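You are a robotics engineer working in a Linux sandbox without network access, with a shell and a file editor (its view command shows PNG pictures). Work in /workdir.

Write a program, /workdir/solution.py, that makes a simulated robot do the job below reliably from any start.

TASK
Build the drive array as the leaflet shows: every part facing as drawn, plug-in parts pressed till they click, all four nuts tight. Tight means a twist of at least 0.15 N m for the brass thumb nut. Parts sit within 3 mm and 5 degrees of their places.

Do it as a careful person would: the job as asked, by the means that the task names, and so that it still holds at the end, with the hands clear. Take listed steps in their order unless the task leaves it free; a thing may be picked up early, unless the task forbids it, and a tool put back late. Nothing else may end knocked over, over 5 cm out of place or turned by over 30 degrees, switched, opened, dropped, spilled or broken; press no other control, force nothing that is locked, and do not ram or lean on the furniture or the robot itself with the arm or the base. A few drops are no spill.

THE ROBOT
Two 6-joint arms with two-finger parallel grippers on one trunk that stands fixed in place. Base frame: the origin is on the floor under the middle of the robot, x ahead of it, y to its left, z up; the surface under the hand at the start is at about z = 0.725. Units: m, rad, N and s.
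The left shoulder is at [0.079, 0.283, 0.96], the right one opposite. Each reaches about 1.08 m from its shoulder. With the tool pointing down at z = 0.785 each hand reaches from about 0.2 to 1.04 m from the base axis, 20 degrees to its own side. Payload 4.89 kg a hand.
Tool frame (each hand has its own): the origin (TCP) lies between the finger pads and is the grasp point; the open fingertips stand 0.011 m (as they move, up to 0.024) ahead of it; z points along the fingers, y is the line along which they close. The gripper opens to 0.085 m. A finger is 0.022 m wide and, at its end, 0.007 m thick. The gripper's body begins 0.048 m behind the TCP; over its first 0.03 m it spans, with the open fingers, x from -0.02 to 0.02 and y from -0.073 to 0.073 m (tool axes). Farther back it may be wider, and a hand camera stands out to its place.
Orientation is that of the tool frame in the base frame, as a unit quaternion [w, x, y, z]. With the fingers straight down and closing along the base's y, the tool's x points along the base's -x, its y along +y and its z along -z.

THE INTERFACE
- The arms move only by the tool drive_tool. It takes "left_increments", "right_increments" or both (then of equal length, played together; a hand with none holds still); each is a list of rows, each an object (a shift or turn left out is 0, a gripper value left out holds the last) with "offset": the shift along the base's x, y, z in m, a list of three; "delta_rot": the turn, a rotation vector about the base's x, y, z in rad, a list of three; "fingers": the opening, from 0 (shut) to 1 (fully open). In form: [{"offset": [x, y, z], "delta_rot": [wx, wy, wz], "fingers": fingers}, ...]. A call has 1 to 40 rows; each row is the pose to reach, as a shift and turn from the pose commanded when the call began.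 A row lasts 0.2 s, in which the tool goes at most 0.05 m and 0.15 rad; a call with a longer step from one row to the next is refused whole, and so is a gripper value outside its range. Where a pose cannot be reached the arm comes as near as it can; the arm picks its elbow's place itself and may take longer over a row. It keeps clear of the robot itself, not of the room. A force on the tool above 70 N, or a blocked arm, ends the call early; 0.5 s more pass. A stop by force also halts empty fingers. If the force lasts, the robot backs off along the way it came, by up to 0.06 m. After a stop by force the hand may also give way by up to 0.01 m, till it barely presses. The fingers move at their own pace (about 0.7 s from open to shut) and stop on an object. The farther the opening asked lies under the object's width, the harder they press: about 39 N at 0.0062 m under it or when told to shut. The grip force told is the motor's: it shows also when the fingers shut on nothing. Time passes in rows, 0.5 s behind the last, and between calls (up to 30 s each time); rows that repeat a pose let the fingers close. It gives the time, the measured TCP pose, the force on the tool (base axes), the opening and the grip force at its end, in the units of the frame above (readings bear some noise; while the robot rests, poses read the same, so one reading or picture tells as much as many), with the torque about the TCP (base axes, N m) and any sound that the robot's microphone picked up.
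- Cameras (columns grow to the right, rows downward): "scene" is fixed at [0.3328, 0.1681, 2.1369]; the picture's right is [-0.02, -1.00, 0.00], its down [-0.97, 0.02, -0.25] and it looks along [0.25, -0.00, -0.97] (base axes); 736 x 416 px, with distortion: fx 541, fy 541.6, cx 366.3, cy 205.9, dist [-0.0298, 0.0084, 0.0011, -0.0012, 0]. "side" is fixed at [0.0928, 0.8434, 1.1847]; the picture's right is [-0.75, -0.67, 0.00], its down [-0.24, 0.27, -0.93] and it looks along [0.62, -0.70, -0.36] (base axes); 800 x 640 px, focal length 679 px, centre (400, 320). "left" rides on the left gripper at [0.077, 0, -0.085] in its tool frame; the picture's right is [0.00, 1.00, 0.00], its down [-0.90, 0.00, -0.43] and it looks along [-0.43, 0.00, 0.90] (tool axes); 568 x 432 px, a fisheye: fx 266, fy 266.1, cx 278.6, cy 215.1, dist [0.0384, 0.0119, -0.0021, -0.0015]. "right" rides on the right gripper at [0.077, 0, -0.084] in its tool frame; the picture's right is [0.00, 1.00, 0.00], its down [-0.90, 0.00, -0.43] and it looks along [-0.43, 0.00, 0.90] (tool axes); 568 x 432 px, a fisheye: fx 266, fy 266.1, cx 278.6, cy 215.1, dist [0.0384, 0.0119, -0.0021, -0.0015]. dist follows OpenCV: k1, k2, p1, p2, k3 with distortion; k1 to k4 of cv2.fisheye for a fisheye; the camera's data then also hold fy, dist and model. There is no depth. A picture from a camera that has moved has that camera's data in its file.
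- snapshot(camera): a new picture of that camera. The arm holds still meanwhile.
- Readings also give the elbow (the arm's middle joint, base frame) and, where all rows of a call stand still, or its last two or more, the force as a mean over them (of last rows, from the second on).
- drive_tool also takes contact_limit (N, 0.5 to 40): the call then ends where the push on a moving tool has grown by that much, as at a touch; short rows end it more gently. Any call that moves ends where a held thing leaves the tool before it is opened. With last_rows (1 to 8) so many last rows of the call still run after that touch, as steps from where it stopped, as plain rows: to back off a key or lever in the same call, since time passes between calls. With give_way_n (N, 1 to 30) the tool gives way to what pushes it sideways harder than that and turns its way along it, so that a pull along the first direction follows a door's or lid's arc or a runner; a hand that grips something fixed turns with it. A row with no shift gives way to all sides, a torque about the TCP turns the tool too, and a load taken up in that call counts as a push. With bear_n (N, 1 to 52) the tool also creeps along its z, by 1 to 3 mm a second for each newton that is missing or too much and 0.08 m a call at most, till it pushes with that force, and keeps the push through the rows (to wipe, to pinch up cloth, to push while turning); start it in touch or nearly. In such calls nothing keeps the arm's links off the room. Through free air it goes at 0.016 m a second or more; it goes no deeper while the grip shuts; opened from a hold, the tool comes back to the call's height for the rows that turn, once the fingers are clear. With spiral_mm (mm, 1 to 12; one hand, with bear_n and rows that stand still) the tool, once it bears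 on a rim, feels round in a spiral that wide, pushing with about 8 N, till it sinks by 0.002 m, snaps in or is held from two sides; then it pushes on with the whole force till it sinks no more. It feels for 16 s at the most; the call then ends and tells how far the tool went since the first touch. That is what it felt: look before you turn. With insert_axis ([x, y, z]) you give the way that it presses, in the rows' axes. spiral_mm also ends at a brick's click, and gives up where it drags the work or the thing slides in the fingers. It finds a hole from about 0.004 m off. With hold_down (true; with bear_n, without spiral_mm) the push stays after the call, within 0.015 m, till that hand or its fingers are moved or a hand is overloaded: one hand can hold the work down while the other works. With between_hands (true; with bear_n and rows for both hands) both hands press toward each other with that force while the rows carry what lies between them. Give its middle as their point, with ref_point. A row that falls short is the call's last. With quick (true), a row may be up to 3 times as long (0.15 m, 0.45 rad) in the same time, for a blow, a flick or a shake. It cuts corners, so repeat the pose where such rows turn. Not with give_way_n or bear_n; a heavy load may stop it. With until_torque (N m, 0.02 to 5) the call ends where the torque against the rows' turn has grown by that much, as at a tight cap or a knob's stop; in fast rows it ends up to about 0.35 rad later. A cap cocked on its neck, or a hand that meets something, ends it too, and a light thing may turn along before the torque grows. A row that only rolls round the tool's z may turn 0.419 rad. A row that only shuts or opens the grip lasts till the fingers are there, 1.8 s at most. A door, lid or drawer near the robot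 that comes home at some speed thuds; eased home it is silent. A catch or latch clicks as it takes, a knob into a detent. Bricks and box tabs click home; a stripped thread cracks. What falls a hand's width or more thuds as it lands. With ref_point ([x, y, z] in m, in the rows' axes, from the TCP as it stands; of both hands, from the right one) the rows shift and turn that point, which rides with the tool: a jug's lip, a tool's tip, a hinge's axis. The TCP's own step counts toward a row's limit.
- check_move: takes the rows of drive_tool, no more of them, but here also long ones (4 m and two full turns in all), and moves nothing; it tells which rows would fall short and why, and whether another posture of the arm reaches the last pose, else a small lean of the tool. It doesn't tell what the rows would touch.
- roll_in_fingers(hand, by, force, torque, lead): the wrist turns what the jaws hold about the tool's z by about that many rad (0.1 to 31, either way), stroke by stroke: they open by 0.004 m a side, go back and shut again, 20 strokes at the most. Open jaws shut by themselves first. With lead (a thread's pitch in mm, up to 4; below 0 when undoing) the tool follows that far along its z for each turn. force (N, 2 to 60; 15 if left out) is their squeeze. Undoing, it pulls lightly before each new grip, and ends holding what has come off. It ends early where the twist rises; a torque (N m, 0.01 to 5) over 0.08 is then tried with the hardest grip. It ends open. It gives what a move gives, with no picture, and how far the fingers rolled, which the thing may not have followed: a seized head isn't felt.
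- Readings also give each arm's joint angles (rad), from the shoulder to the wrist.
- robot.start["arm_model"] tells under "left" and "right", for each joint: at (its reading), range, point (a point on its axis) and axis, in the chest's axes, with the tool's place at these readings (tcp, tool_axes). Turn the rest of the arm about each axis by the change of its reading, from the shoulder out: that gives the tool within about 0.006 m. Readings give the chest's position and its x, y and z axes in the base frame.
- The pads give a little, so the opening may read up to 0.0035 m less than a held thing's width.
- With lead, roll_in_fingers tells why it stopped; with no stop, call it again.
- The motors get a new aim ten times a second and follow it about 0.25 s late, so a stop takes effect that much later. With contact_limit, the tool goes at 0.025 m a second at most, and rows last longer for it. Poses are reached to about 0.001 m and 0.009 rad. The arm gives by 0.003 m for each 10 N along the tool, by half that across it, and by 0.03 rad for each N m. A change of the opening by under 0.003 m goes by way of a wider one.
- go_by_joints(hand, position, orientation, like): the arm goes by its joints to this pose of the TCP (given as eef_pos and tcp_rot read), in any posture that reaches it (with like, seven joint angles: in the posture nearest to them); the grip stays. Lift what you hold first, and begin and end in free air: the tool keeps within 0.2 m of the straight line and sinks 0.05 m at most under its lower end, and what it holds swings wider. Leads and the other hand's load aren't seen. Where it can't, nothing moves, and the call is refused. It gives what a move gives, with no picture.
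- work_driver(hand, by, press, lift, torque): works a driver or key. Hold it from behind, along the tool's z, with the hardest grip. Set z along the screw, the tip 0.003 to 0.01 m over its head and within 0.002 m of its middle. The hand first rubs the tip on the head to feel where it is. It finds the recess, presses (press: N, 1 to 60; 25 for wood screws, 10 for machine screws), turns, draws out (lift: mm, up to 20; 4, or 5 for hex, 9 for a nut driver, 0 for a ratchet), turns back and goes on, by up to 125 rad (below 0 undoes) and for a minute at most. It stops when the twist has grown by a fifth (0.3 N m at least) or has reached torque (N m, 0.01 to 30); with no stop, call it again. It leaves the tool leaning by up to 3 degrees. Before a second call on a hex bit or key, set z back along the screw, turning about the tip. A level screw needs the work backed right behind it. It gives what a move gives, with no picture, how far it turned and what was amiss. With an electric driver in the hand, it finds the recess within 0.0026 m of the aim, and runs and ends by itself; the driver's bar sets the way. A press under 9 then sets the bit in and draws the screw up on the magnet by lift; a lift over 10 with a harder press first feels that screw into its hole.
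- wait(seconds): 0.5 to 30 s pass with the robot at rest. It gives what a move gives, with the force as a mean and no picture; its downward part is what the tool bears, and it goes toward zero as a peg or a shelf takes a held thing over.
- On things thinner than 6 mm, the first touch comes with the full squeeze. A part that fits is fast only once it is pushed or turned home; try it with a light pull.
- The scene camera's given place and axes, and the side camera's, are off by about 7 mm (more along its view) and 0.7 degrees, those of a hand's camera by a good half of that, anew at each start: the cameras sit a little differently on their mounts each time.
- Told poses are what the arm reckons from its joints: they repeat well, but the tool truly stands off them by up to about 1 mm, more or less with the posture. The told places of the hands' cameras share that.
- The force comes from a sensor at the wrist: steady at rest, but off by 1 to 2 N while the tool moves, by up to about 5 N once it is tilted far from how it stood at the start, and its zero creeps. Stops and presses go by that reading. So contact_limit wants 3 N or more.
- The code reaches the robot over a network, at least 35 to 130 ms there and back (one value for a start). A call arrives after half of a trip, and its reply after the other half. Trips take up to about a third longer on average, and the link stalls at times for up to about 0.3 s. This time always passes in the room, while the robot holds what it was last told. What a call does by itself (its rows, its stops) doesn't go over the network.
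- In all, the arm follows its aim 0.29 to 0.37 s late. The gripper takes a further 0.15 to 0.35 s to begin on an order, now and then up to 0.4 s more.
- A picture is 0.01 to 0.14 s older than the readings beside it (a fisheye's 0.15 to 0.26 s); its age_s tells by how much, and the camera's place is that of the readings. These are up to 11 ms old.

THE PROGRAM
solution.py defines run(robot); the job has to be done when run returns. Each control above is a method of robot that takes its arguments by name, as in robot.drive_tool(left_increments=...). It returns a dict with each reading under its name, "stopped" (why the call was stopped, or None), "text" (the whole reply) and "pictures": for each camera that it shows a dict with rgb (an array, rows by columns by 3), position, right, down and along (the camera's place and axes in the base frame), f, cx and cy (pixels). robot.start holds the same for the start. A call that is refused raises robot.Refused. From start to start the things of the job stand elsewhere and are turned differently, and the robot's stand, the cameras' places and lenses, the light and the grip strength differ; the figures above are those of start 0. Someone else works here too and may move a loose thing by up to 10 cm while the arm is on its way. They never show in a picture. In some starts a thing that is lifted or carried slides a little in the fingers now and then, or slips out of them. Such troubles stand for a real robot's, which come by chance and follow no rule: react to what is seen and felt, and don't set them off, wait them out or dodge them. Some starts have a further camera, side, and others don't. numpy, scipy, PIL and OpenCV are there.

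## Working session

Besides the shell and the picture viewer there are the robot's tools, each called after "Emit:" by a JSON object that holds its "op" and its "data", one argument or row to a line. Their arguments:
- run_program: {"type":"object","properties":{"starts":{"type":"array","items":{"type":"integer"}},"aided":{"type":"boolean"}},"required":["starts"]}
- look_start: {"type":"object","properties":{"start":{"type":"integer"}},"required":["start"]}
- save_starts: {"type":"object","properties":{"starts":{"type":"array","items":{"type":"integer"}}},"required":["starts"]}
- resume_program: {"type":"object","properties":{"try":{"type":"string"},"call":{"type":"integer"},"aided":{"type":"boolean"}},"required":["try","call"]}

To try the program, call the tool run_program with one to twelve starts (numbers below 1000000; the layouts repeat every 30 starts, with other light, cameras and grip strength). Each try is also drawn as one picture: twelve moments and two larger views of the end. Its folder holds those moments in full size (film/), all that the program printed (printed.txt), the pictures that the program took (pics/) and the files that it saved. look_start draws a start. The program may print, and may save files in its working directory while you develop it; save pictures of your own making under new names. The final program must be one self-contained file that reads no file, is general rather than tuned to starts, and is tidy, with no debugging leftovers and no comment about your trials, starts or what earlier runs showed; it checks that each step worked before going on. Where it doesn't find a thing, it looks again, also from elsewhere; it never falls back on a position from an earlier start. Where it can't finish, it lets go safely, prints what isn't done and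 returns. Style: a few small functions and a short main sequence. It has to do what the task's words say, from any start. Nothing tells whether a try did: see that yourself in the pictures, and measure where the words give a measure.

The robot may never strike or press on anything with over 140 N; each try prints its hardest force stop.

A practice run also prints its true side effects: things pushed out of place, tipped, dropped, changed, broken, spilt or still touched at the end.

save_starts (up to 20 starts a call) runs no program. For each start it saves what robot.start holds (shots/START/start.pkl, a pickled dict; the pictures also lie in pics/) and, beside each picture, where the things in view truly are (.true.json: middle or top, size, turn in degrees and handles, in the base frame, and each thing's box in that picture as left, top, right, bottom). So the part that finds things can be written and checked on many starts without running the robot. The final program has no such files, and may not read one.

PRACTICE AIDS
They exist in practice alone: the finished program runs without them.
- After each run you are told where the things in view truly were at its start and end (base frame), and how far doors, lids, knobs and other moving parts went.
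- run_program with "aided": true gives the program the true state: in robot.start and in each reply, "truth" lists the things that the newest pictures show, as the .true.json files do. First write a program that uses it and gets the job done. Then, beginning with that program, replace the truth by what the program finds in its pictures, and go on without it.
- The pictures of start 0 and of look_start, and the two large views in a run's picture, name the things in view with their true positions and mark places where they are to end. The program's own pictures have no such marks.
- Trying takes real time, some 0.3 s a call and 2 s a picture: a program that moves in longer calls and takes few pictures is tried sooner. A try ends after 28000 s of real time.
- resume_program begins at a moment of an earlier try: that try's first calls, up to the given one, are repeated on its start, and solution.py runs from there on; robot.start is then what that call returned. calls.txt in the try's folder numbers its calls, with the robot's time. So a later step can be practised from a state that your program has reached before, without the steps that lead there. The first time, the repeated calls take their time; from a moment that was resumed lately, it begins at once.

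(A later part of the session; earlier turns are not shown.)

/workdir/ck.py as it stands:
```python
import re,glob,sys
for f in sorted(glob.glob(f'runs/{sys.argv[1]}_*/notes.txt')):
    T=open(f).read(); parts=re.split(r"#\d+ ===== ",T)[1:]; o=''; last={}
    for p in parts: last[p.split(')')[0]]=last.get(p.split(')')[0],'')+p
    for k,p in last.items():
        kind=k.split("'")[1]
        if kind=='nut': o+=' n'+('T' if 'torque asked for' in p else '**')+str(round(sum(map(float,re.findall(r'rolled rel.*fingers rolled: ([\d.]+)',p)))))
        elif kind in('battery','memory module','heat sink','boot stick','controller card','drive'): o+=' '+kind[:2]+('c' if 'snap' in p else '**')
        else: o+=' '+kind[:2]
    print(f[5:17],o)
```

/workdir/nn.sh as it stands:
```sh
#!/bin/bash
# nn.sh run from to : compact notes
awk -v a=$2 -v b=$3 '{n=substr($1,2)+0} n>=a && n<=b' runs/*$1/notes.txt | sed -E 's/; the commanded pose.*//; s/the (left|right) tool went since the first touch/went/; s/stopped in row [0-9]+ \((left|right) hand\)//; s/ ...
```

Emit:
{"op": "run_program", "data": {
  "starts": [241,245,246,248,250,251,255,257,258,260,262,266]
}}

```text
start 241: the program ran to its end; ended at 1704 s after 449 calls; force stops 0; side effects: none; picture: runs/018_start241/film.png
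truly, at the start (base frame, m): cooling fan middle [0.675, -0.27, 0.755], turned -158.0 degrees; cooling fan middle [0.831, -0.271, 0.755], turned 24.0 degrees; dust filter middle [0.902, -0.124, 0.761], turned -90.0 degrees; top plate middle [0.814, 0.454, 0.739], turned 9.0 degrees; backup battery middle [0.672, 0.189, 0.735], turned 10.0 degrees; memory module middle [0.787, -0.083, 0.748], turned -90.0 degrees; memory module middle [0.786, -0.164, 0.748], turned -90.0 degrees; copper heat sink middle [0.622, 0.13, 0.737], turned -21.0 degrees; boot stick middle [0.822, -0.166, 0.753], turned -90.0 degrees; controller card middle [0.82, -0.086, 0.76], turned -90.0 degrees; array drive middle [0.638, -0.115, 0.783], turned -72.0 degrees; array drive middle [0.646, -0.142, 0.783], turned -72.0 degrees; array drive middle [0.655, -0.168, 0.783], turned -72.0 degrees; array drive middle [0.663, -0.195, 0.783], turned -72.0 degrees; brass thumb nut middle [0.677, 0.246, 0.732], turned 61.0 degrees; brass thumb nut middle [0.655, 0.408, 0.732], turned -13.0 degrees
truly, at the end (base frame, m): cooling fan middle [0.825, 0.098, 0.779], turned -90.0 degrees; cooling fan middle [0.824, 0.167, 0.779], turned -89.0 degrees; dust filter middle [0.708, 0.138, 0.777], turned -89.0 degrees; top plate middle [0.775, 0.102, 0.875], turned -89.0 degrees; backup battery middle [0.839, 0.036, 0.759], turned -89.0 degrees; memory module middle [0.77, 0.037, 0.766], turned -90.0 degrees; memory module middle [0.749, 0.037, 0.766], turned -90.0 degrees; copper heat sink middle [0.803, 0.036, 0.763], turned 91.0 degrees; boot stick middle [0.706, 0.037, 0.77], turned -89.0 degrees; controller card middle [0.724, 0.037, 0.778], turned -89.0 degrees; array drive middle [0.762, 0.183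, 0.803], turned -89.0 degrees; array drive middle [0.762, 0.155, 0.803], turned -89.0 degrees; array drive middle [0.762, 0.127, 0.803], turned -89.0 degrees; array drive middle [0.763, 0.099, 0.803], turned -89.0 degrees; brass thumb nut middle [0.702, 0.207, 0.871], turned 93.0 degrees; brass thumb nut middle [0.705, -0.005, 0.871], turned -156.0 degrees
Trouble: the controller card has caught on its seat.
cpu 340.83152166499997

start 245: the program ran to its end; ended at 1960 s after 526 calls; force stops 0; side effects: none; picture: runs/018_start245/film.png
truly, at the start (base frame, m): cooling fan middle [0.919, -0.272, 0.755], turned -7.0 degrees; cooling fan middle [1.04, -0.272, 0.755], turned 94.0 degrees; dust filter middle [0.993, -0.143, 0.761], turned -96.0 degrees; top plate middle [0.977, 0.453, 0.739], turned 15.0 degrees; backup battery middle [0.785, 0.036, 0.735], turned -19.0 degrees; memory module middle [0.881, -0.091, 0.748], turned -96.0 degrees; memory module middle [0.873, -0.173, 0.748], turned -96.0 degrees; copper heat sink middle [0.927, 0.29, 0.737], turned 161.0 degrees; boot stick middle [0.909, -0.177, 0.753], turned -96.0 degrees; controller card middle [0.914, -0.097, 0.76], turned -96.0 degrees; array drive middle [0.734, -0.114, 0.783], turned -79.0 degrees; array drive middle [0.739, -0.141, 0.783], turned -79.0 degrees; array drive middle [0.744, -0.169, 0.783], turned -79.0 degrees; array drive middle [0.749, -0.196, 0.783], turned -79.0 degrees; brass thumb nut middle [0.793, 0.283, 0.732], turned 73.0 degrees; brass thumb nut middle [0.762, 0.166, 0.732], turned 176.0 degrees
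truly, at the end (base frame, m): cooling fan middle [0.834, 0.147, 0.779], turned -89.0 degrees; cooling fan middle [0.835, 0.078, 0.779], turned -89.0 degrees; dust filter middle [0.718, 0.116, 0.777], turned -89.0 degrees; top plate middle [0.785, 0.079, 0.875], turned -89.0 degrees; backup battery middle [0.85, 0.015, 0.759], turned -89.0 degrees; memory module middle [0.781, 0.016, 0.766], turned -89.0 degrees; memory module middle [0.76, 0.015, 0.766], turned -89.0 degrees; copper heat sink middle [0.814, 0.015, 0.763], turned -89.0 degrees; boot stick middle [0.717, 0.015, 0.769], turned -88.0 degrees; controller card middle [0.735, 0.015, 0.778], turned -89.0 degrees; array drive middle [0.771, 0.162, 0.803], turned -89.0 degrees; array drive middle [0.772, 0.134, 0.803], turned -89.0 degrees; array drive middle [0.772, 0.106, 0.803], turned -89.0 degrees; array drive middle [0.773, 0.078, 0.803], turned -89.0 degrees; brass thumb nut middle [0.854, 0.187, 0.871], turned -25.0 degrees; brass thumb nut middle [0.716, -0.027, 0.871], turned 40.0 degrees
Trouble: the battery was not where it had been.
Trouble: the memory module has caught on its seat.
cpu 338.646688474

start 246: the program ran to its end; ended at 1784 s after 477 calls; force stops 0; side effects: none; picture: runs/018_start246/film.png
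truly, at the start (base frame, m): cooling fan middle [0.921, -0.272, 0.755], turned 92.0 degrees; cooling fan middle [0.721, -0.287, 0.755], turned -174.0 degrees; dust filter middle [0.95, -0.132, 0.761], turned -92.0 degrees; top plate middle [0.868, 0.34, 0.739], turned -6.0 degrees; backup battery middle [0.699, 0.026, 0.735], turned -4.0 degrees; memory module middle [0.836, -0.087, 0.748], turned -92.0 degrees; memory module middle [0.833, -0.169, 0.748], turned -92.0 degrees; copper heat sink middle [0.688, 0.339, 0.737], turned -129.0 degrees; boot stick middle [0.869, -0.171, 0.753], turned -92.0 degrees; controller card middle [0.869, -0.091, 0.76], turned -92.0 degrees; array drive middle [0.739, -0.056, 0.783], turned -89.0 degrees; array drive middle [0.74, -0.084, 0.783], turned -89.0 degrees; array drive middle [0.74, -0.112, 0.783], turned -89.0 degrees; array drive middle [0.74, -0.14, 0.783], turned -89.0 degrees; brass thumb nut middle [0.834, 0.48, 0.732], turned -112.0 degrees; brass thumb nut middle [0.761, 0.502, 0.732], turned 60.0 degrees
truly, at the end (base frame, m): cooling fan middle [0.825, 0.156, 0.779], turned -90.0 degrees; cooling fan middle [0.825, 0.087, 0.779], turned -90.0 degrees; dust filter middle [0.709, 0.127, 0.777], turned -90.0 degrees; top plate middle [0.774, 0.089, 0.875], turned -90.0 degrees; backup battery middle [0.839, 0.024, 0.759], turned -90.0 degrees; memory module middle [0.749, 0.026, 0.766], turned -90.0 degrees; memory module middle [0.77, 0.026, 0.766], turned -90.0 degrees; copper heat sink middle [0.803, 0.024, 0.763], turned 90.0 degrees; boot stick middle [0.706, 0.026, 0.769], turned -90.0 degrees; controller card middle [0.724, 0.026, 0.778], turned -90.0 degrees; array drive middle [0.763, 0.172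, 0.803], turned -90.0 degrees; array drive middle [0.763, 0.144, 0.803], turned -90.0 degrees; array drive middle [0.763, 0.088, 0.803], turned -90.0 degrees; array drive middle [0.763, 0.116, 0.803], turned -90.0 degrees; brass thumb nut middle [0.846, 0.196, 0.871], turned -135.0 degrees; brass thumb nut middle [0.704, -0.016, 0.871], turned -77.0 degrees
Trouble: the drive slipped out of the fingers.
cpu 318.482725628

start 248: the program ran to its end; ended at 1638 s after 414 calls; force stops 0; side effects: none; picture: runs/018_start248/film.png
truly, at the start (base frame, m): cooling fan middle [0.702, -0.188, 0.755], turned 174.0 degrees; cooling fan middle [0.731, -0.141, 0.755], turned -163.0 degrees; dust filter middle [0.914, -0.021, 0.761], turned -92.0 degrees; top plate middle [0.81, 0.424, 0.739], turned 1.0 degrees; backup battery middle [0.656, 0.084, 0.735], turned 66.0 degrees; memory module middle [0.799, 0.023, 0.748], turned -92.0 degrees; memory module middle [0.797, -0.059, 0.748], turned -92.0 degrees; copper heat sink middle [0.606, 0.404, 0.737], turned 153.0 degrees; boot stick middle [0.833, -0.061, 0.753], turned -92.0 degrees; controller card middle [0.833, 0.019, 0.76], turned -92.0 degrees; array drive middle [0.702, 0.007, 0.783], turned -102.0 degrees; array drive middle [0.697, -0.021, 0.783], turned -102.0 degrees; array drive middle [0.691, -0.048, 0.783], turned -102.0 degrees; array drive middle [0.685, -0.075, 0.783], turned -102.0 degrees; brass thumb nut middle [0.767, 0.602, 0.732], turned -58.0 degrees; brass thumb nut middle [0.677, 0.234, 0.732], turned 140.0 degrees
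truly, at the end (base frame, m): cooling fan middle [0.864, 0.265, 0.779], turned -90.0 degrees; cooling fan middle [0.864, 0.196, 0.779], turned -89.0 degrees; dust filter middle [0.748, 0.237, 0.777], turned -90.0 degrees; top plate middle [0.814, 0.199, 0.875], turned -90.0 degrees; backup battery middle [0.878, 0.133, 0.759], turned -90.0 degrees; memory module middle [0.81, 0.135, 0.766], turned -90.0 degrees; memory module middle [0.788, 0.135, 0.766], turned -90.0 degrees; copper heat sink middle [0.842, 0.133, 0.763], turned -90.0 degrees; boot stick middle [0.745, 0.135, 0.771], turned -90.0 degrees; controller card middle [0.763, 0.135, 0.778], turned -90.0 degrees; array drive middle [0.802, 0.281, 0.803], turned -90.0 degrees; array drive middle [0.802, 0.253, 0.803], turned -90.0 degrees; array drive middle [0.802, 0.225, 0.803], turned -90.0 degrees; array drive middle [0.802, 0.197, 0.803], turned -90.0 degrees; brass thumb nut middle [0.885, 0.305, 0.871], turned -113.0 degrees; brass thumb nut middle [0.743, 0.305, 0.871], turned 82.0 degrees
cpu 340.96444583100003

start 250: the program ran to its end; ended at 1767 s after 469 calls; force stops 0; side effects: none; picture: runs/018_start250/film.png
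truly, at the start (base frame, m): cooling fan middle [1.002, -0.268, 0.755], turned 55.0 degrees; cooling fan middle [1.055, -0.176, 0.755], turned -118.0 degrees; dust filter middle [0.909, -0.128, 0.761], turned -94.0 degrees; top plate middle [0.825, 0.345, 0.739], turned 0.0 degrees; backup battery middle [0.621, -0.257, 0.735], turned 75.0 degrees; memory module middle [0.796, -0.079, 0.748], turned -94.0 degrees; memory module middle [0.791, -0.161, 0.748], turned -94.0 degrees; copper heat sink middle [0.677, 0.033, 0.737], turned 106.0 degrees; boot stick middle [0.827, -0.164, 0.753], turned -94.0 degrees; controller card middle [0.83, -0.084, 0.76], turned -94.0 degrees; array drive middle [0.691, -0.078, 0.783], turned -122.0 degrees; array drive middle [0.677, -0.102, 0.783], turned -122.0 degrees; array drive middle [0.662, -0.126, 0.783], turned -122.0 degrees; array drive middle [0.647, -0.15, 0.783], turned -122.0 degrees; brass thumb nut middle [0.641, 0.365, 0.732], turned -128.0 degrees; brass thumb nut middle [0.658, 0.429, 0.732], turned -19.0 degrees
truly, at the end (base frame, m): cooling fan middle [0.825, 0.167, 0.779], turned -90.0 degrees; cooling fan middle [0.825, 0.098, 0.779], turned -90.0 degrees; dust filter middle [0.709, 0.138, 0.777], turned -90.0 degrees; top plate middle [0.776, 0.101, 0.875], turned -90.0 degrees; backup battery middle [0.84, 0.035, 0.759], turned -90.0 degrees; memory module middle [0.771, 0.037, 0.766], turned -90.0 degrees; memory module middle [0.75, 0.037, 0.766], turned -90.0 degrees; copper heat sink middle [0.804, 0.035, 0.763], turned -90.0 degrees; boot stick middle [0.707, 0.036, 0.771], turned -90.0 degrees; controller card middle [0.725, 0.036, 0.778], turned -90.0 degrees; array drive middle [0.763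, 0.183, 0.803], turned -89.0 degrees; array drive middle [0.763, 0.155, 0.803], turned -89.0 degrees; array drive middle [0.763, 0.127, 0.803], turned -89.0 degrees; array drive middle [0.763, 0.099, 0.803], turned -90.0 degrees; brass thumb nut middle [0.847, -0.005, 0.871], turned 43.0 degrees; brass thumb nut middle [0.846, 0.207, 0.871], turned -72.0 degrees
cpu 349.21844721

start 251: the program ran to its end; ended at 1660 s after 423 calls; force stops 0; side effects: none; picture: runs/018_start251/film.png
truly, at the start (base frame, m): cooling fan middle [0.727, -0.169, 0.755], turned 34.0 degrees; cooling fan middle [0.962, -0.066, 0.755], turned 19.0 degrees; dust filter middle [0.9, -0.05, 0.761], turned -90.0 degrees; top plate middle [0.792, 0.429, 0.739], turned 1.0 degrees; backup battery middle [0.631, 0.344, 0.735], turned 118.0 degrees; memory module middle [0.784, -0.009, 0.748], turned -90.0 degrees; memory module middle [0.784, -0.091, 0.748], turned -90.0 degrees; copper heat sink middle [0.636, 0.139, 0.737], turned 42.0 degrees; boot stick middle [0.82, -0.092, 0.753], turned -90.0 degrees; controller card middle [0.818, -0.012, 0.76], turned -90.0 degrees; array drive middle [0.656, 0.006, 0.783], turned -101.0 degrees; array drive middle [0.651, -0.021, 0.783], turned -101.0 degrees; array drive middle [0.646, -0.049, 0.783], turned -101.0 degrees; array drive middle [0.641, -0.076, 0.783], turned -101.0 degrees; brass thumb nut middle [0.606, 0.236, 0.732], turned -28.0 degrees; brass thumb nut middle [0.673, 0.268, 0.732], turned -7.0 degrees
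truly, at the end (base frame, m): cooling fan middle [0.864, 0.266, 0.779], turned -90.0 degrees; cooling fan middle [0.864, 0.196, 0.779], turned -90.0 degrees; dust filter middle [0.748, 0.237, 0.777], turned -90.0 degrees; top plate middle [0.814, 0.199, 0.875], turned -90.0 degrees; backup battery middle [0.878, 0.134, 0.759], turned -90.0 degrees; memory module middle [0.809, 0.136, 0.766], turned -90.0 degrees; memory module middle [0.788, 0.136, 0.766], turned -90.0 degrees; copper heat sink middle [0.842, 0.134, 0.763], turned -90.0 degrees; boot stick middle [0.745, 0.136, 0.769], turned -90.0 degrees; controller card middle [0.764, 0.136, 0.778], turned -90.0 degrees; array drive middle [0.802, 0.282, 0.803], turned -90.0 degrees; array drive middle [0.802, 0.254, 0.803], turned -90.0 degrees; array drive middle [0.802, 0.226, 0.803], turned -90.0 degrees; array drive middle [0.802, 0.198, 0.803], turned -90.0 degrees; brass thumb nut middle [0.885, 0.094, 0.871], turned -115.0 degrees; brass thumb nut middle [0.743, 0.306, 0.871], turned -44.0 degrees
Trouble: the fan needs another grip.
cpu 284.67180616999997

start 255: the program ran to its end; ended at 2174 s after 576 calls; force stops 0; side effects: arr nut on the floor; picture: runs/018_start255/film.png
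truly, at the start (base frame, m): cooling fan middle [0.679, 0.15, 0.755], turned -160.0 degrees; cooling fan middle [0.658, -0.145, 0.755], turned -148.0 degrees; dust filter middle [0.897, 0.033, 0.761], turned -81.0 degrees; top plate middle [0.815, 0.491, 0.739], turned 1.0 degrees; backup battery middle [0.686, 0.274, 0.735], turned 29.0 degrees; memory module middle [0.776, 0.056, 0.748], turned -81.0 degrees; memory module middle [0.789, -0.025, 0.748], turned -81.0 degrees; copper heat sink middle [0.635, 0.392, 0.737], turned 53.0 degrees; boot stick middle [0.824, -0.021, 0.753], turned -81.0 degrees; controller card middle [0.81, 0.058, 0.76], turned -81.0 degrees; array drive middle [0.668, 0.052, 0.783], turned -76.0 degrees; array drive middle [0.675, 0.025, 0.783], turned -76.0 degrees; array drive middle [0.682, -0.002, 0.783], turned -76.0 degrees; array drive middle [0.689, -0.03, 0.783], turned -76.0 degrees; brass thumb nut middle [0.599, 0.496, 0.732], turned 140.0 degrees; brass thumb nut middle [0.603, 0.244, 0.732], turned 138.0 degrees
truly, at the end (base frame, m): cooling fan middle [0.865, 0.247, 0.779], turned -90.0 degrees; cooling fan middle [0.865, 0.316, 0.779], turned -90.0 degrees; dust filter middle [0.749, 0.288, 0.777], turned -90.0 degrees; top plate middle [0.816, 0.251, 0.875], turned -90.0 degrees; backup battery middle [0.879, 0.184, 0.759], turned -90.0 degrees; memory module middle [0.81, 0.186, 0.766], turned -90.0 degrees; memory module middle [0.789, 0.186, 0.766], turned -90.0 degrees; copper heat sink middle [0.843, 0.184, 0.763], turned 90.0 degrees; boot stick middle [0.746, 0.186, 0.77], turned -90.0 degrees; controller card middle [0.764, 0.186, 0.778], turned -90.0 degrees; array drive middle [0.803, 0.332, 0.803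], turned -90.0 degrees; array drive middle [0.803, 0.304, 0.803], turned -90.0 degrees; array drive middle [0.803, 0.276, 0.803], turned -90.0 degrees; array drive middle [0.803, 0.248, 0.803], turned -90.0 degrees; brass thumb nut middle [0.744, 0.144, 0.871], turned 71.0 degrees; brass thumb nut middle [0.886, 0.144, 0.871], turned 57.0 degrees
Trouble: the battery slipped out of the fingers.
Trouble: the controller card slipped out of the fingers.
Trouble: the nut slipped out of the fingers.
Trouble: the nut was not where it had been.
Trouble: the nut slipped out of the fingers.
Trouble: the nut is not found.
Trouble: the nut is not found.
Trouble: the nut cannot be brought to its seat.
Trouble: the nut is not found.
Not fitted: nut
cpu 1415.132249864

start 257: the program ran to its end; ended at 1762 s after 453 calls; force stops 0; side effects: none; picture: runs/018_start257/film.png
truly, at the start (base frame, m): cooling fan middle [0.945, -0.135, 0.755], turned -63.0 degrees; cooling fan middle [0.637, 0.158, 0.755], turned 142.0 degrees; dust filter middle [0.9, -0.1, 0.761], turned -90.0 degrees; top plate middle [0.794, 0.499, 0.739], turned 79.0 degrees; backup battery middle [0.727, -0.207, 0.735], turned 123.0 degrees; memory module middle [0.784, -0.059, 0.748], turned -90.0 degrees; memory module middle [0.784, -0.141, 0.748], turned -90.0 degrees; copper heat sink middle [0.881, 0.321, 0.737], turned 167.0 degrees; boot stick middle [0.82, -0.142, 0.753], turned -90.0 degrees; controller card middle [0.818, -0.062, 0.76], turned -90.0 degrees; array drive middle [0.695, -0.025, 0.783], turned -87.0 degrees; array drive middle [0.696, -0.053, 0.783], turned -87.0 degrees; array drive middle [0.698, -0.081, 0.783], turned -87.0 degrees; array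 drive middle [0.699, -0.109, 0.783], turned -87.0 degrees; brass thumb nut middle [0.63, 0.43, 0.732], turned -115.0 degrees; brass thumb nut middle [0.635, 0.502, 0.732], turned 37.0 degrees
truly, at the end (base frame, m): cooling fan middle [0.844, 0.157, 0.779], turned -91.0 degrees; cooling fan middle [0.845, 0.226, 0.779], turned -90.0 degrees; dust filter middle [0.729, 0.198, 0.777], turned -90.0 degrees; top plate middle [0.795, 0.161, 0.875], turned -90.0 degrees; backup battery middle [0.858, 0.094, 0.759], turned -90.0 degrees; memory module middle [0.768, 0.096, 0.766], turned -91.0 degrees; memory module middle [0.789, 0.096, 0.766], turned -91.0 degrees; copper heat sink middle [0.822, 0.094, 0.763], turned -90.0 degrees; boot stick middle [0.725, 0.097, 0.77], turned -91.0 degrees; controller card middle [0.743, 0.097, 0.778], turned -90.0 degrees; array drive middle [0.783, 0.242, 0.803], turned -90.0 degrees; array drive middle [0.783, 0.214, 0.803], turned -91.0 degrees; array drive middle [0.782, 0.186, 0.803], turned -90.0 degrees; array drive middle [0.782, 0.158, 0.803], turned -90.0 degrees; brass thumb nut middle [0.723, 0.055, 0.871], turned 68.0 degrees; brass thumb nut middle [0.866, 0.266, 0.871], turned -12.0 degrees
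cpu 308.04263380000003

start 258: the program ran to its end; ended at 1727 s after 462 calls; force stops 0; side effects: none; picture: runs/018_start258/film.png
truly, at the start (base frame, m): cooling fan middle [0.766, -0.206, 0.755], turned 16.0 degrees; cooling fan middle [0.668, -0.231, 0.755], turned 9.0 degrees; dust filter middle [0.901, -0.082, 0.761], turned -86.0 degrees; top plate middle [0.783, 0.38, 0.739], turned 2.0 degrees; backup battery middle [0.636, 0.044, 0.735], turned -93.0 degrees; memory module middle [0.782, -0.049, 0.748], turned -86.0 degrees; memory module middle [0.788, -0.131, 0.748], turned -86.0 degrees; copper heat sink middle [0.623, 0.242, 0.737], turned 32.0 degrees; boot stick middle [0.824, -0.129, 0.753], turned -86.0 degrees; controller card middle [0.816, -0.05, 0.76], turned -86.0 degrees; array drive middle [0.637, -0.026, 0.783], turned -78.0 degrees; array drive middle [0.643, -0.053, 0.783], turned -78.0 degrees; array drive middle [0.649, -0.081, 0.783], turned -78.0 degrees; array drive middle [0.655, -0.108, 0.783], turned -78.0 degrees; brass thumb nut middle [0.669, 0.523, 0.732], turned 134.0 degrees; brass thumb nut middle [0.624, 0.424, 0.732], turned -32.0 degrees
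truly, at the end (base frame, m): cooling fan middle [0.845, 0.154, 0.779], turned -90.0 degrees; cooling fan middle [0.845, 0.223, 0.779], turned -90.0 degrees; dust filter middle [0.729, 0.196, 0.777], turned -90.0 degrees; top plate middle [0.795, 0.157, 0.875], turned -90.0 degrees; backup battery middle [0.858, 0.091, 0.759], turned -90.0 degrees; memory module middle [0.789, 0.093, 0.766], turned -90.0 degrees; memory module middle [0.768, 0.094, 0.766], turned -90.0 degrees; copper heat sink middle [0.822, 0.091, 0.763], turned -91.0 degrees; boot stick middle [0.725, 0.094, 0.77], turned -91.0 degrees; controller card middle [0.743, 0.094, 0.778], turned -90.0 degrees; array drive middle [0.783, 0.24, 0.803], turned -90.0 degrees; array drive middle [0.783, 0.212, 0.803], turned -90.0 degrees; array drive middle [0.783, 0.184, 0.803], turned -90.0 degrees; array drive middle [0.782, 0.156, 0.803], turned -90.0 degrees; brass thumb nut middle [0.723, 0.052, 0.871], turned 147.0 degrees; brass thumb nut middle [0.866, 0.263, 0.871], turned -96.0 degrees
Trouble: the nut slipped out of the fingers.
Trouble: the nut was not where it had been.
cpu 331.74093681000005

start 260: the program ran to its end; ended at 1684 s after 435 calls; force stops 0; side effects: none; picture: runs/018_start260/film.png
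truly, at the start (base frame, m): cooling fan middle [1.047, -0.049, 0.755], turned 132.0 degrees; cooling fan middle [0.836, -0.205, 0.755], turned 168.0 degrees; dust filter middle [0.888, -0.059, 0.761], turned -88.0 degrees; top plate middle [0.83, 0.474, 0.739], turned -89.0 degrees; backup battery middle [0.694, 0.061, 0.735], turned -59.0 degrees; memory module middle [0.77, -0.022, 0.748], turned -88.0 degrees; memory module middle [0.774, -0.104, 0.748], turned -88.0 degrees; copper heat sink middle [0.623, 0.079, 0.737], turned 164.0 degrees; boot stick middle [0.81, -0.104, 0.753], turned -88.0 degrees; controller card middle [0.804, -0.024, 0.76], turned -88.0 degrees; array drive middle [0.651, -0.01, 0.783], turned -84.0 degrees; array drive middle [0.653, -0.038, 0.783], turned -84.0 degrees; array drive middle [0.656, -0.066, 0.783], turned -84.0 degrees; array drive middle [0.659, -0.094, 0.783], turned -84.0 degrees; brass thumb nut middle [0.664, 0.268, 0.732], turned 126.0 degrees; brass thumb nut middle [0.674, 0.553, 0.732], turned 130.0 degrees
truly, at the end (base frame, m): cooling fan middle [0.865, 0.197, 0.779], turned -90.0 degrees; cooling fan middle [0.865, 0.266, 0.779], turned -90.0 degrees; dust filter middle [0.749, 0.238, 0.777], turned -90.0 degrees; top plate middle [0.815, 0.201, 0.875], turned 90.0 degrees; backup battery middle [0.879, 0.134, 0.759], turned -90.0 degrees; memory module middle [0.81, 0.136, 0.766], turned -90.0 degrees; memory module middle [0.789, 0.136, 0.766], turned -90.0 degrees; copper heat sink middle [0.843, 0.134, 0.763], turned 90.0 degrees; boot stick middle [0.746, 0.136, 0.77], turned -90.0 degrees; controller card middle [0.764, 0.136, 0.778], turned -90.0 degrees; array drive middle [0.803, 0.282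, 0.803], turned -90.0 degrees; array drive middle [0.803, 0.254, 0.803], turned -89.0 degrees; array drive middle [0.803, 0.226, 0.803], turned -90.0 degrees; array drive middle [0.803, 0.198, 0.803], turned -90.0 degrees; brass thumb nut middle [0.744, 0.306, 0.871], turned 96.0 degrees; brass thumb nut middle [0.886, 0.306, 0.871], turned 80.0 degrees
cpu 333.355504467

start 262: the program ran to its end; ended at 1709 s after 450 calls; force stops 0; side effects: none; picture: runs/018_start262/film.png
truly, at the start (base frame, m): cooling fan middle [0.97, -0.285, 0.755], turned -146.0 degrees; cooling fan middle [0.853, -0.308, 0.76], turned -102.0 degrees; dust filter middle [0.9, -0.2, 0.761], turned -90.0 degrees; top plate middle [0.796, 0.339, 0.739], turned -115.0 degrees; backup battery middle [0.669, -0.019, 0.735], turned -137.0 degrees; memory module middle [0.784, -0.159, 0.748], turned -90.0 degrees; memory module middle [0.784, -0.241, 0.748], turned -90.0 degrees; copper heat sink middle [0.609, 0.152, 0.737], turned 95.0 degrees; boot stick middle [0.82, -0.242, 0.753], turned -90.0 degrees; controller card middle [0.818, -0.162, 0.76], turned -90.0 degrees; array drive middle [0.669, -0.153, 0.783], turned -68.0 degrees; array drive middle [0.679, -0.179, 0.783], turned -68.0 degrees; array drive middle [0.69, -0.205, 0.783], turned -68.0 degrees; array drive middle [0.7, -0.231, 0.783], turned -68.0 degrees; brass thumb nut middle [0.606, 0.223, 0.732], turned 85.0 degrees; brass thumb nut middle [0.591, 0.348, 0.732], turned -163.0 degrees
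truly, at the end (base frame, m): cooling fan middle [0.844, 0.049, 0.779], turned -90.0 degrees; cooling fan middle [0.845, 0.117, 0.779], turned -90.0 degrees; dust filter middle [0.729, 0.089, 0.777], turned -90.0 degrees; top plate middle [0.794, 0.052, 0.875], turned 90.0 degrees; backup battery middle [0.859, -0.014, 0.759], turned -90.0 degrees; memory module middle [0.79, -0.013, 0.766], turned -90.0 degrees; memory module middle [0.769, -0.013, 0.766], turned -90.0 degrees; copper heat sink middle [0.823, -0.015, 0.763], turned 90.0 degrees; boot stick middle [0.726, -0.013, 0.771], turned -89.0 degrees; controller card middle [0.744, -0.013, 0.778], turned -90.0 degrees; array drive middle [0.782, 0.133, 0.803], turned -90.0 degrees; array drive middle [0.782, 0.105, 0.803], turned -89.0 degrees; array drive middle [0.783, 0.077, 0.803], turned -90.0 degrees; array drive middle [0.783, 0.049, 0.803], turned -90.0 degrees; brass thumb nut middle [0.865, 0.158, 0.871], turned -10.0 degrees; brass thumb nut middle [0.724, -0.055, 0.871], turned 91.0 degrees
Trouble: the battery needs another grip.
cpu 344.197095599

start 266: the program ran to its end; ended at 1700 s after 454 calls; force stops 0; side effects: none; picture: runs/018_start266/film.png
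truly, at the start (base frame, m): cooling fan middle [0.629, 0.107, 0.755], turned -143.0 degrees; cooling fan middle [0.633, -0.241, 0.755], turned 33.0 degrees; dust filter middle [0.909, -0.088, 0.761], turned -89.0 degrees; top plate middle [0.807, 0.385, 0.739], turned -7.0 degrees; backup battery middle [0.69, 0.184, 0.735], turned -96.0 degrees; memory module middle [0.793, -0.049, 0.748], turned -89.0 degrees; memory module middle [0.794, -0.131, 0.748], turned -89.0 degrees; copper heat sink middle [0.629, 0.226, 0.737], turned 8.0 degrees; boot stick middle [0.83, -0.131, 0.753], turned -89.0 degrees; controller card middle [0.827, -0.052, 0.76], turned -89.0 degrees; array drive middle [0.706, -0.068, 0.783], turned -91.0 degrees; array drive middle [0.705, -0.096, 0.783], turned -91.0 degrees; array drive middle [0.705, -0.124, 0.783], turned -91.0 degrees; array drive middle [0.705, -0.152, 0.783], turned -91.0 degrees; brass thumb nut middle [0.621, 0.493, 0.732], turned -118.0 degrees; brass thumb nut middle [0.607, 0.335, 0.732], turned 34.0 degrees
truly, at the end (base frame, m): cooling fan middle [0.844, 0.156, 0.779], turned -90.0 degrees; cooling fan middle [0.845, 0.225, 0.779], turned -90.0 degrees; dust filter middle [0.729, 0.198, 0.777], turned -90.0 degrees; top plate middle [0.795, 0.16, 0.875], turned 90.0 degrees; backup battery middle [0.858, 0.093, 0.759], turned -90.0 degrees; memory module middle [0.789, 0.095, 0.766], turned -90.0 degrees; memory module middle [0.768, 0.096, 0.766], turned -90.0 degrees; copper heat sink middle [0.822, 0.093, 0.763], turned -90.0 degrees; boot stick middle [0.725, 0.096, 0.771], turned -90.0 degrees; controller card middle [0.743, 0.096, 0.778], turned -90.0 degrees; array drive middle [0.783, 0.241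, 0.803], turned -91.0 degrees; array drive middle [0.783, 0.213, 0.803], turned -90.0 degrees; array drive middle [0.783, 0.185, 0.803], turned -90.0 degrees; array drive middle [0.782, 0.157, 0.803], turned -90.0 degrees; brass thumb nut middle [0.723, 0.054, 0.871], turned 81.0 degrees; brass thumb nut middle [0.865, 0.053, 0.871], turned -161.0 degrees
Trouble: the battery cannot be brought to its seat.
cpu 312.151119482
```

```bash
cd /workdir; cp -r src src_018; python ck.py 018; grep -h "harder" -A1 runs/018_*/notes.txt | cut -c1-120; a=$(grep "===== ('nut" runs/018_start255/notes.txt | head -1 | sed 's/^#//; s/ .*//'); ./nn.sh 018_start255 $a 600 170 | grep -v "locate base\|in hand\|rolled\|started\|pressed"
```

```text
018_start241  bac mec mec hec boc coc fa fa du drc drc drc drc to nT36 nT36 nT37 nT36
018_start245  bac mec mec hec boc coc fa fa du drc drc drc drc to nT36 nT37 nT37 nT37
018_start246  bac mec mec hec boc coc fa fa du drc drc drc drc to nT36 nT36 nT37 nT36
018_start248  bac mec mec hec boc coc fa fa du drc drc drc drc to nT37 nT37 nT37 nT37
018_start250  bac mec mec hec boc coc fa fa du drc drc drc drc to nT37 nT36 nT37 nT37
018_start251  bac mec mec hec boc coc fa fa du drc drc drc drc to nT37 nT37 nT37 nT37
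018_start255  bac mec mec hec boc coc fa fa du drc drc drc drc to nT36 nT37 nT37 n**0
018_start257  bac mec mec hec boc coc fa fa du drc drc drc drc to nT37 nT37 nT37 nT37
018_start258  bac mec mec hec boc coc fa fa du drc drc drc drc to nT37 nT37 nT37 nT36
018_start260  bac mec mec hec boc coc fa fa du drc drc drc drc to nT37 nT37 nT37 nT36
018_start262  bac mec mec hec boc coc fa fa du drc drc drc drc to nT36 nT37 nT37 nT37
018_start266  bac mec mec hec boc coc fa fa du drc drc drc drc to nT36 nT37 nT37 nT37
#350 seated [-0.5 1.5 1.5][-0.1 -0.1 -0.2] 0.95 0.68 
#350 ===== ('nut', -106, 71, 139) left tilt 0 width 0.022 0.039 0.039 0.09
#352 locate nut [715.3 615.6 725.1][15. 0. 0.] 100,77 0.88 by [-0.6 -0.3 0. ][-0. 0. 0.]
#354 locate nut [715.4 615.5 725.1][15. 0. 0.] 99,74 0.84 by [0. -0. 0.][-0. 0. 0.]
#356 shut [715.5 615.4 753.8][-1.649e+02 1.000e-01 -1.800e+02] F [0. -0.3 0.8] open 20.3 grip 33.4 
#362 over rel [-0.2 -0.1 20.2][-0.4 0.2 -0.1] F [-0.1 0. 0.5] open 20.3 grip 33.3 
#363 touch rel [-0.2 -0.7 8.8][0.1 -0.2 0.1] F [-0.3 -0.5 0.9] open 20.3 grip 33.6 CONTACT7
#364 spiral rel [-0.1 -0.7 8.7][0. -1. 0.3] F [1.3 0. 2. ] open 20.3 grip 34.0 went: [-0.000, -0.000, -0.000] | : SANK
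#372 seated [-0.3 0.3 -2.4][0. -0.1 -0.4] 0.94 0.77 
#372 ===== ('nut', 106, -71, 139) left tilt 0 width 0.022 0.039 0.039 0.09
#374 locate nut [599.3 497.4 725.1][5.6 0. 0. ] 100,80 0.89 by [-0.1 -0.7 0. ][-0. 0. 0.]
#376 locate nut [599.1 497.2 725.1][5.6 0. 0. ] 98,78 0.85 by [-0.2 -0.2 0. ][-0. 0. 0.]
#378 shut [599.2 497.1 752.8][-144.7 -0.2 -179.8] F [0.2 -0.4 0.8] open 21.2 grip 34.2 
#384 over rel [-0. 0.4 20.6][-0.3 -0.2 0.1] F [-0.6 0. 0.3] open 20.3 grip 34.0 
#385 touch rel [0. 0.4 8.9][0.1 -0.1 0. ] F [-0.4 0.4 1.7] open 20.3 grip 34.5 CONTACT7
#386 spiral rel [0.3 -2.9 5.4][0.2 0.6 -0.3] F [-0.2 -0.3 2. ] open 20.3 grip 33.8 went: [-0.001, -0.002, -0.003] | : SANK
#394 seated [0.8 -0.8 -2.5][0. 0.2 -0.2] 0.91 0.67 
#394 ===== ('nut', 106, 71, 139) left tilt 0 width 0.022 0.039 0.039 0.09
#396 locate nut [602.6 245.4 725.1][5.6 0. 0. ] 86,49 0.61 by [-0.5 0.4 0. ][0. 0. 0.]
#398 locate nut [602.9 245. 725.1][5.6 0. 0. ] 87,61 0.69 by [0.3 -0.4 0. ][0. 0. 0.]
#400 shut [602.8 245.4 752.9][-1.444e+02 1.000e-01 1.797e+02] F [0.1 -0.4 0.9] open 21.2 grip 34.6 
#401 !! drive_tool : the held thing left the tool
#401 Trouble: the nut slipped out of the fingers 
#410 found nut [602.3 245.7 725.1][14.6 0. -0. ] 
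#410 ===== ('nut', 106, 71, 139) left tilt 0 width 0.022 0.039 0.039 0.09
#418 locate nut [602.5 245.7 725.1][14.5 0. -0. ] 93,68 0.77 by [0.2 -0. 0. ][-0. 0. 0.]
#420 locate nut [602.3 245.6 725.1][14.6 0. -0. ] 90,69 0.76 by [-0.2 -0. -0. ][0. -0. -0.]
#422 shut [602.3 245.9 753.5][-1.356e+02 1.000e-01 -1.800e+02] F [-0.3 -0.1 0.5] open 21.6 grip 33.7 
#428 over rel [0.8 -0.1 20.6][-0.1 -0.2 -0. ] F [-0.4 0.4 0.4] open 21.6 grip 33.6 
#429 touch rel [-0.2 0.1 8.8][-0.1 -0.1 -0.1] F [-0.5 0. 0.7] open 21.6 grip 34.2 CONTACT7
#430 spiral rel [1.1 -2.3 5.5][-1.1 -0.3 0.6] F [1.8 -0.6 2.2] open 20.9 grip 33.7 went: [-0.000, -0.002, -0.003] | : SANK
#438 seated [1.9 -0.1 -2.2][0. 0.2 -0.3] 0.93 0.74 
#438 ===== ('nut', -106, -71, 139) left tilt 0 width 0.022 0.039 0.039 0.09
#440 locate nut [601.8 320.1 725.1][5.7 0. 0. ] 93,48 0.66 by [-0.5 -0.1 0. ][0. 0. 0.]
#442 locate nut [602.1 319.9 725.1][5.7 0. 0. ] 96,62 0.79 by [0.3 -0.2 0. ][0. 0. 0.]
#444 shut [602. 320.5 753.1][-174.2 0.2 -179.8] F [-0.2 0.3 0.6] open 0.0 grip 24.2 
#453 locate nut [612.9 325.9 725.1][5.7 0. 0. ] 0,0 0.0 by [11.3 4.9 0. ][0. 0. 0.]
#462 found nut [599.2 248. 725.1][20.6 0. 0. ] 
#462 Trouble: the nut was not where it had been 
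#463 ===== ('nut', -106, -71, 139) left tilt 0 width 0.022 0.039 0.039 0.09
#465 locate nut [599.9 248. 725.1][20.6 0. 0. ] 100,79 0.89 by [0.7 -0.3 0. ][0. 0. 0.]
#467 locate nut [599.5 247.7 725.1][20.6 0. 0. ] 94,80 0.8 by [-0.5 -0.1 0. ][0. 0. 0.]
#469 shut [599.3 247.4 753.2][20.7 0. 180. ] F [-0.8 -0.6 0.5] open 21.2 grip 33.7 
#471 !! drive_tool heard: thud, thud | : the held thing left the tool
#471 Trouble: the nut slipped out of the fingers 
#472 !! drive_tool heard: thud
#498 Trouble: the nut is not found 
#523 Trouble: the nut is not found 
#531 found nut [773. 230.9 796.5][-90. 0. 59.6] 
#548 found nut [818.5 211.1 764.1][-104.1 -0. 90. ] 
#548 Trouble: the nut cannot be brought to its seat 
#574 Trouble: the nut is not found 
```

View /workdir/runs/018_start255/film.png

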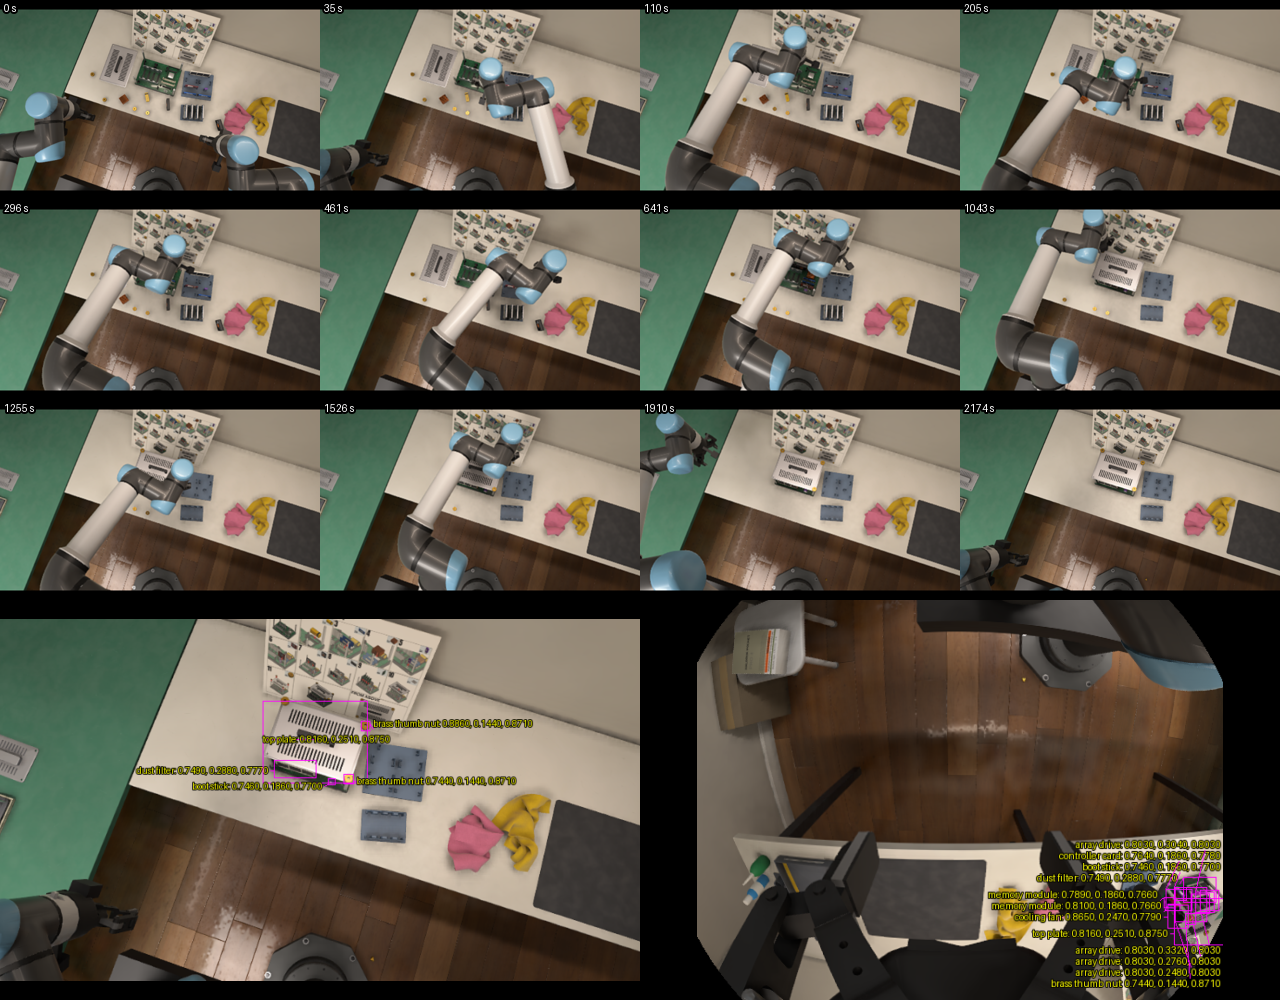

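```bash
cd /workdir && sed -n '468,473p' runs/018_start255/calls.txt | cut -c1-220; for f in runs/01[1-8]_*/notes.txt; do grep -B3 -A2 "slipped out" $f | grep -E "shut|left the tool|slipped|found|not found" | sed -E 's/ F \[.*//; s/\]\[.*//; s/!! drive_tool//; s/Trouble: the//; s/the held thing left the tool/LEFT/; s/slipped out of the fingers/SLIP/; s/ +/ /g' | tr '\n' ' ' | sed "s|^|${f:5:12} |; s|$|\n|" | cut -c1-420; done | grep -v '^$'
```

```text
468 1626.1 s drive_tool
469 1627.7 s drive_tool
470 1629.6 s drive_tool
471 1632.0 s drive_tool
472 1633.8 s drive_tool
473 1634.8 s drive_tool
012_start134 #140 shut [784. -58.9 778.5 #141 memory module SLIP #142 stopped in row 3 (left hand): LEFT; the commanded pose is now the measured one #142 left arm was stopped: stopped in row 3 (left hand): LEFT; the commanded pose is now the measured one 
012_start151 #419 shut [617.6 200.2 753.3 #421 stopped in row 7 (right hand): LEFT; the commanded pose is now the measured one #421 nut SLIP #430 found nut [619.1 200.3 725.1 
014_start157 #381 shut [609.9 360.3 752.9 #385 nut SLIP #394 found nut [641. 374.7 730.7 #432 shut [677.3 226.5 754.5 #436 nut SLIP #446 found nut [689.8 212.1 746.3 
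014_start158 #320 shut [767.1 603. 753.1 #324 nut SLIP #333 found nut [803.6 616. 736.  #372 shut [590.6 328.6 753.3 #376 nut SLIP #385 found nut [609.9 356.4 731.5 #397 shut [810.4 614.9 754.7 #399 heard: thud | stopped in row 21 (left hand): LEFT; the commanded pose is now the measured one #399 nut SLIP #408 found nut [637.6 326.8 739.1 
014_start159 #356 shut [614.9 151. 753.9 #360 nut SLIP #368 found nut [599.3 114.8 736.  #407 shut [772.9 211.9 754.8 #411 nut SLIP #421 found nut [787.6 219.5 739.1 
014_start160 #374 shut [787.3 505.2 753.8 #378 nut SLIP #387 found nut [814.6 498. 725.1 #433 shut [814.3 498.3 753.9 #437 nut SLIP #446 found nut [830.4 463.2 736.  
014_start161 #235 shut [898.5 -60.1 796.6 #237 heard: thud | stopped in row 11 (right hand): LEFT; the commanded pose is now the measured one #237 dust filter SLIP #245 found dust filter [880.3 -24.9 733.3 #359 shut [662.5 574.3 754.1 #363 nut SLIP #372 found nut [705.8 596.7 725.1 #411 shut [604.9 236.4 754.1 #415 nut SLIP #424 found nut [591.6 204.8 736.  
014_start163 #259 stopped in row 15 (right hand): LEFT; the commanded pose is now the measured one #259 drive SLIP #267 found drive [762.1 233.9 775.8 
014_start165 #315 shut [716.4 614.1 752.8 #319 nut SLIP #328 found nut [681.8 612.6 736.  #367 shut [602.9 319.1 753.6 #371 nut SLIP #380 found nut [616. 337.8 731.3 
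014_start168 #246 shut [637.8 -25.8 835.2 #248 stopped in row 3 (left hand): LEFT; the commanded pose is now the measured one #248 drive SLIP #257 found drive [635.6 -25.7 734.7 
014_start170 #410 shut [623.2 178.8 753.4 #414 nut SLIP #423 found nut [647.5 192. 725.1 #463 shut [671.9 194.5 754.3 #467 nut SLIP #477 found nut [691.5 193.4 748.  
014_start172 #343 shut [606.2 222.8 753.8 #347 nut SLIP #356 found nut [617.3 258.2 736.  #395 shut [676.4 44.2 754.5 #399 nut SLIP #409 found nut [703.5 48.5 745.3 
014_start174 #117 shut [637.5 516.1 759.8 #119 heard: thud | stopped in row 11 (left hand): LEFT; the commanded pose is now the measured one #119 heat sink SLIP #127 found heat sink [665.7 502.5 723.8 #213 shut [732.7 37.3 793.7 #215 fan SLIP #223 found fan [833.6 280.6 785.7 
015_start180 #373 !! roll_in_fingers heard: thud | fingers rolled: 2.793 | strokes: 2 | stopped: the grip shut on nothing #373 nut SLIP #382 found nut [669.5 30.9 725.1 
015_start184 #453 !! roll_in_fingers heard: thud | fingers rolled: 2.443 | strokes: 2 | stopped: the grip shut on nothing #453 nut SLIP #461 found nut [ 786.4 -330.1 725.1 
015_start185 #66 shut [761.5 167.6 753.3 #68 heard: thud | stopped in row 14 (left hand): LEFT; the commanded pose is now the measured one #68 nut SLIP #77 found nut [751.1 198.5 725.1 
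015_start201 #408 !! roll_in_fingers heard: thud | fingers rolled: 2.618 | strokes: 2 | stopped: the grip shut on nothing #408 nut SLIP #417 found nut [906.5 13.9 725.1 
015_start203 #385 shut [642.3 149. 753.  #387 heard: thud | stopped in row 12 (left hand): LEFT; the commanded pose is now the measured one #387 nut SLIP #396 found nut [708.2 135.8 725.1 #439 shut [676.8 294.1 753.8 #441 nut SLIP #450 found nut [642.7 150.2 725.1 #470 !! roll_in_fingers fingers rolled: 2.618 | strokes: 2 | stopped: the grip shut on nothing #470 rolled rel [ 3.4 -7.6 12.7 #471 !! roll_in_fingers hear
015_start205 #162 shut [831.1 -74.1 799.1 #164 heard: thud | stopped in row 10 (right hand): LEFT; the commanded pose is now the measured one #164 controller card SLIP #172 found controller card [775. -29.8 732.5 #359 drive SLIP #376 found drive [1003.8 648. 757.7 
015_start207 #66 shut [ 699.5 -208. 759.8 #68 heard: thud | stopped in row 8 (left hand): LEFT; the commanded pose is now the measured one #68 battery SLIP #76 found battery [ 695.7 -204.6 725.  #98 shut [ 687.1 -206.8 762.1 #99 battery SLIP #107 found battery [ 694.2 -215.6 737.  #470 shut [608.6 203.5 753.5 #472 heard: thud, thud, thud | stopped in row 9 (left hand): LEFT; the commanded pose is now the measured one
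015_start209 #380 !! roll_in_fingers heard: thud | fingers rolled: 2.618 | strokes: 2 | stopped: the grip shut on nothing #380 nut SLIP #389 found nut [679.1 -85.4 736.  
017_start214 #78 shut [ 483.7 -696.1 778.  #79 memory module SLIP #87 found memory module [ 490.7 -688.9 733.  
017_start219 #157 shut [621. 198.7 760.3 #159 heard: thud | stopped in row 13 (right hand): LEFT; the commanded pose is now the measured one #159 heat sink SLIP #168 found heat sink [640.6 175.4 725.  
018_start246 #312 shut [ 739.4 -111.8 835.7 #313 drive SLIP  #321 found drive [ 739.2 -112.1 733.  
018_start255 #54 shut [685.4 274.1 760.5 #56 heard: thud | stopped in row 10 (left hand): LEFT; the commanded pose is now the measured one #56 battery SLIP  #66 found battery [684.8 274.6 725.  #173 shut [814.8 45.5 798.8 #174 stopped in row 6 (left hand): LEFT; the commanded pose is now the measured one #174 controller card SLIP  #183 found controller card [812.9 60.4 733.  #400 shut [602.8 245.4 752.9 #401 stopped 
018_start258 #352 shut [669. 522.2 752.9 #354 heard: thud | stopped in row 14 (left hand): LEFT; the commanded pose is now the measured one #354 nut SLIP  #363 found nut [685. 426.6 736.  
```

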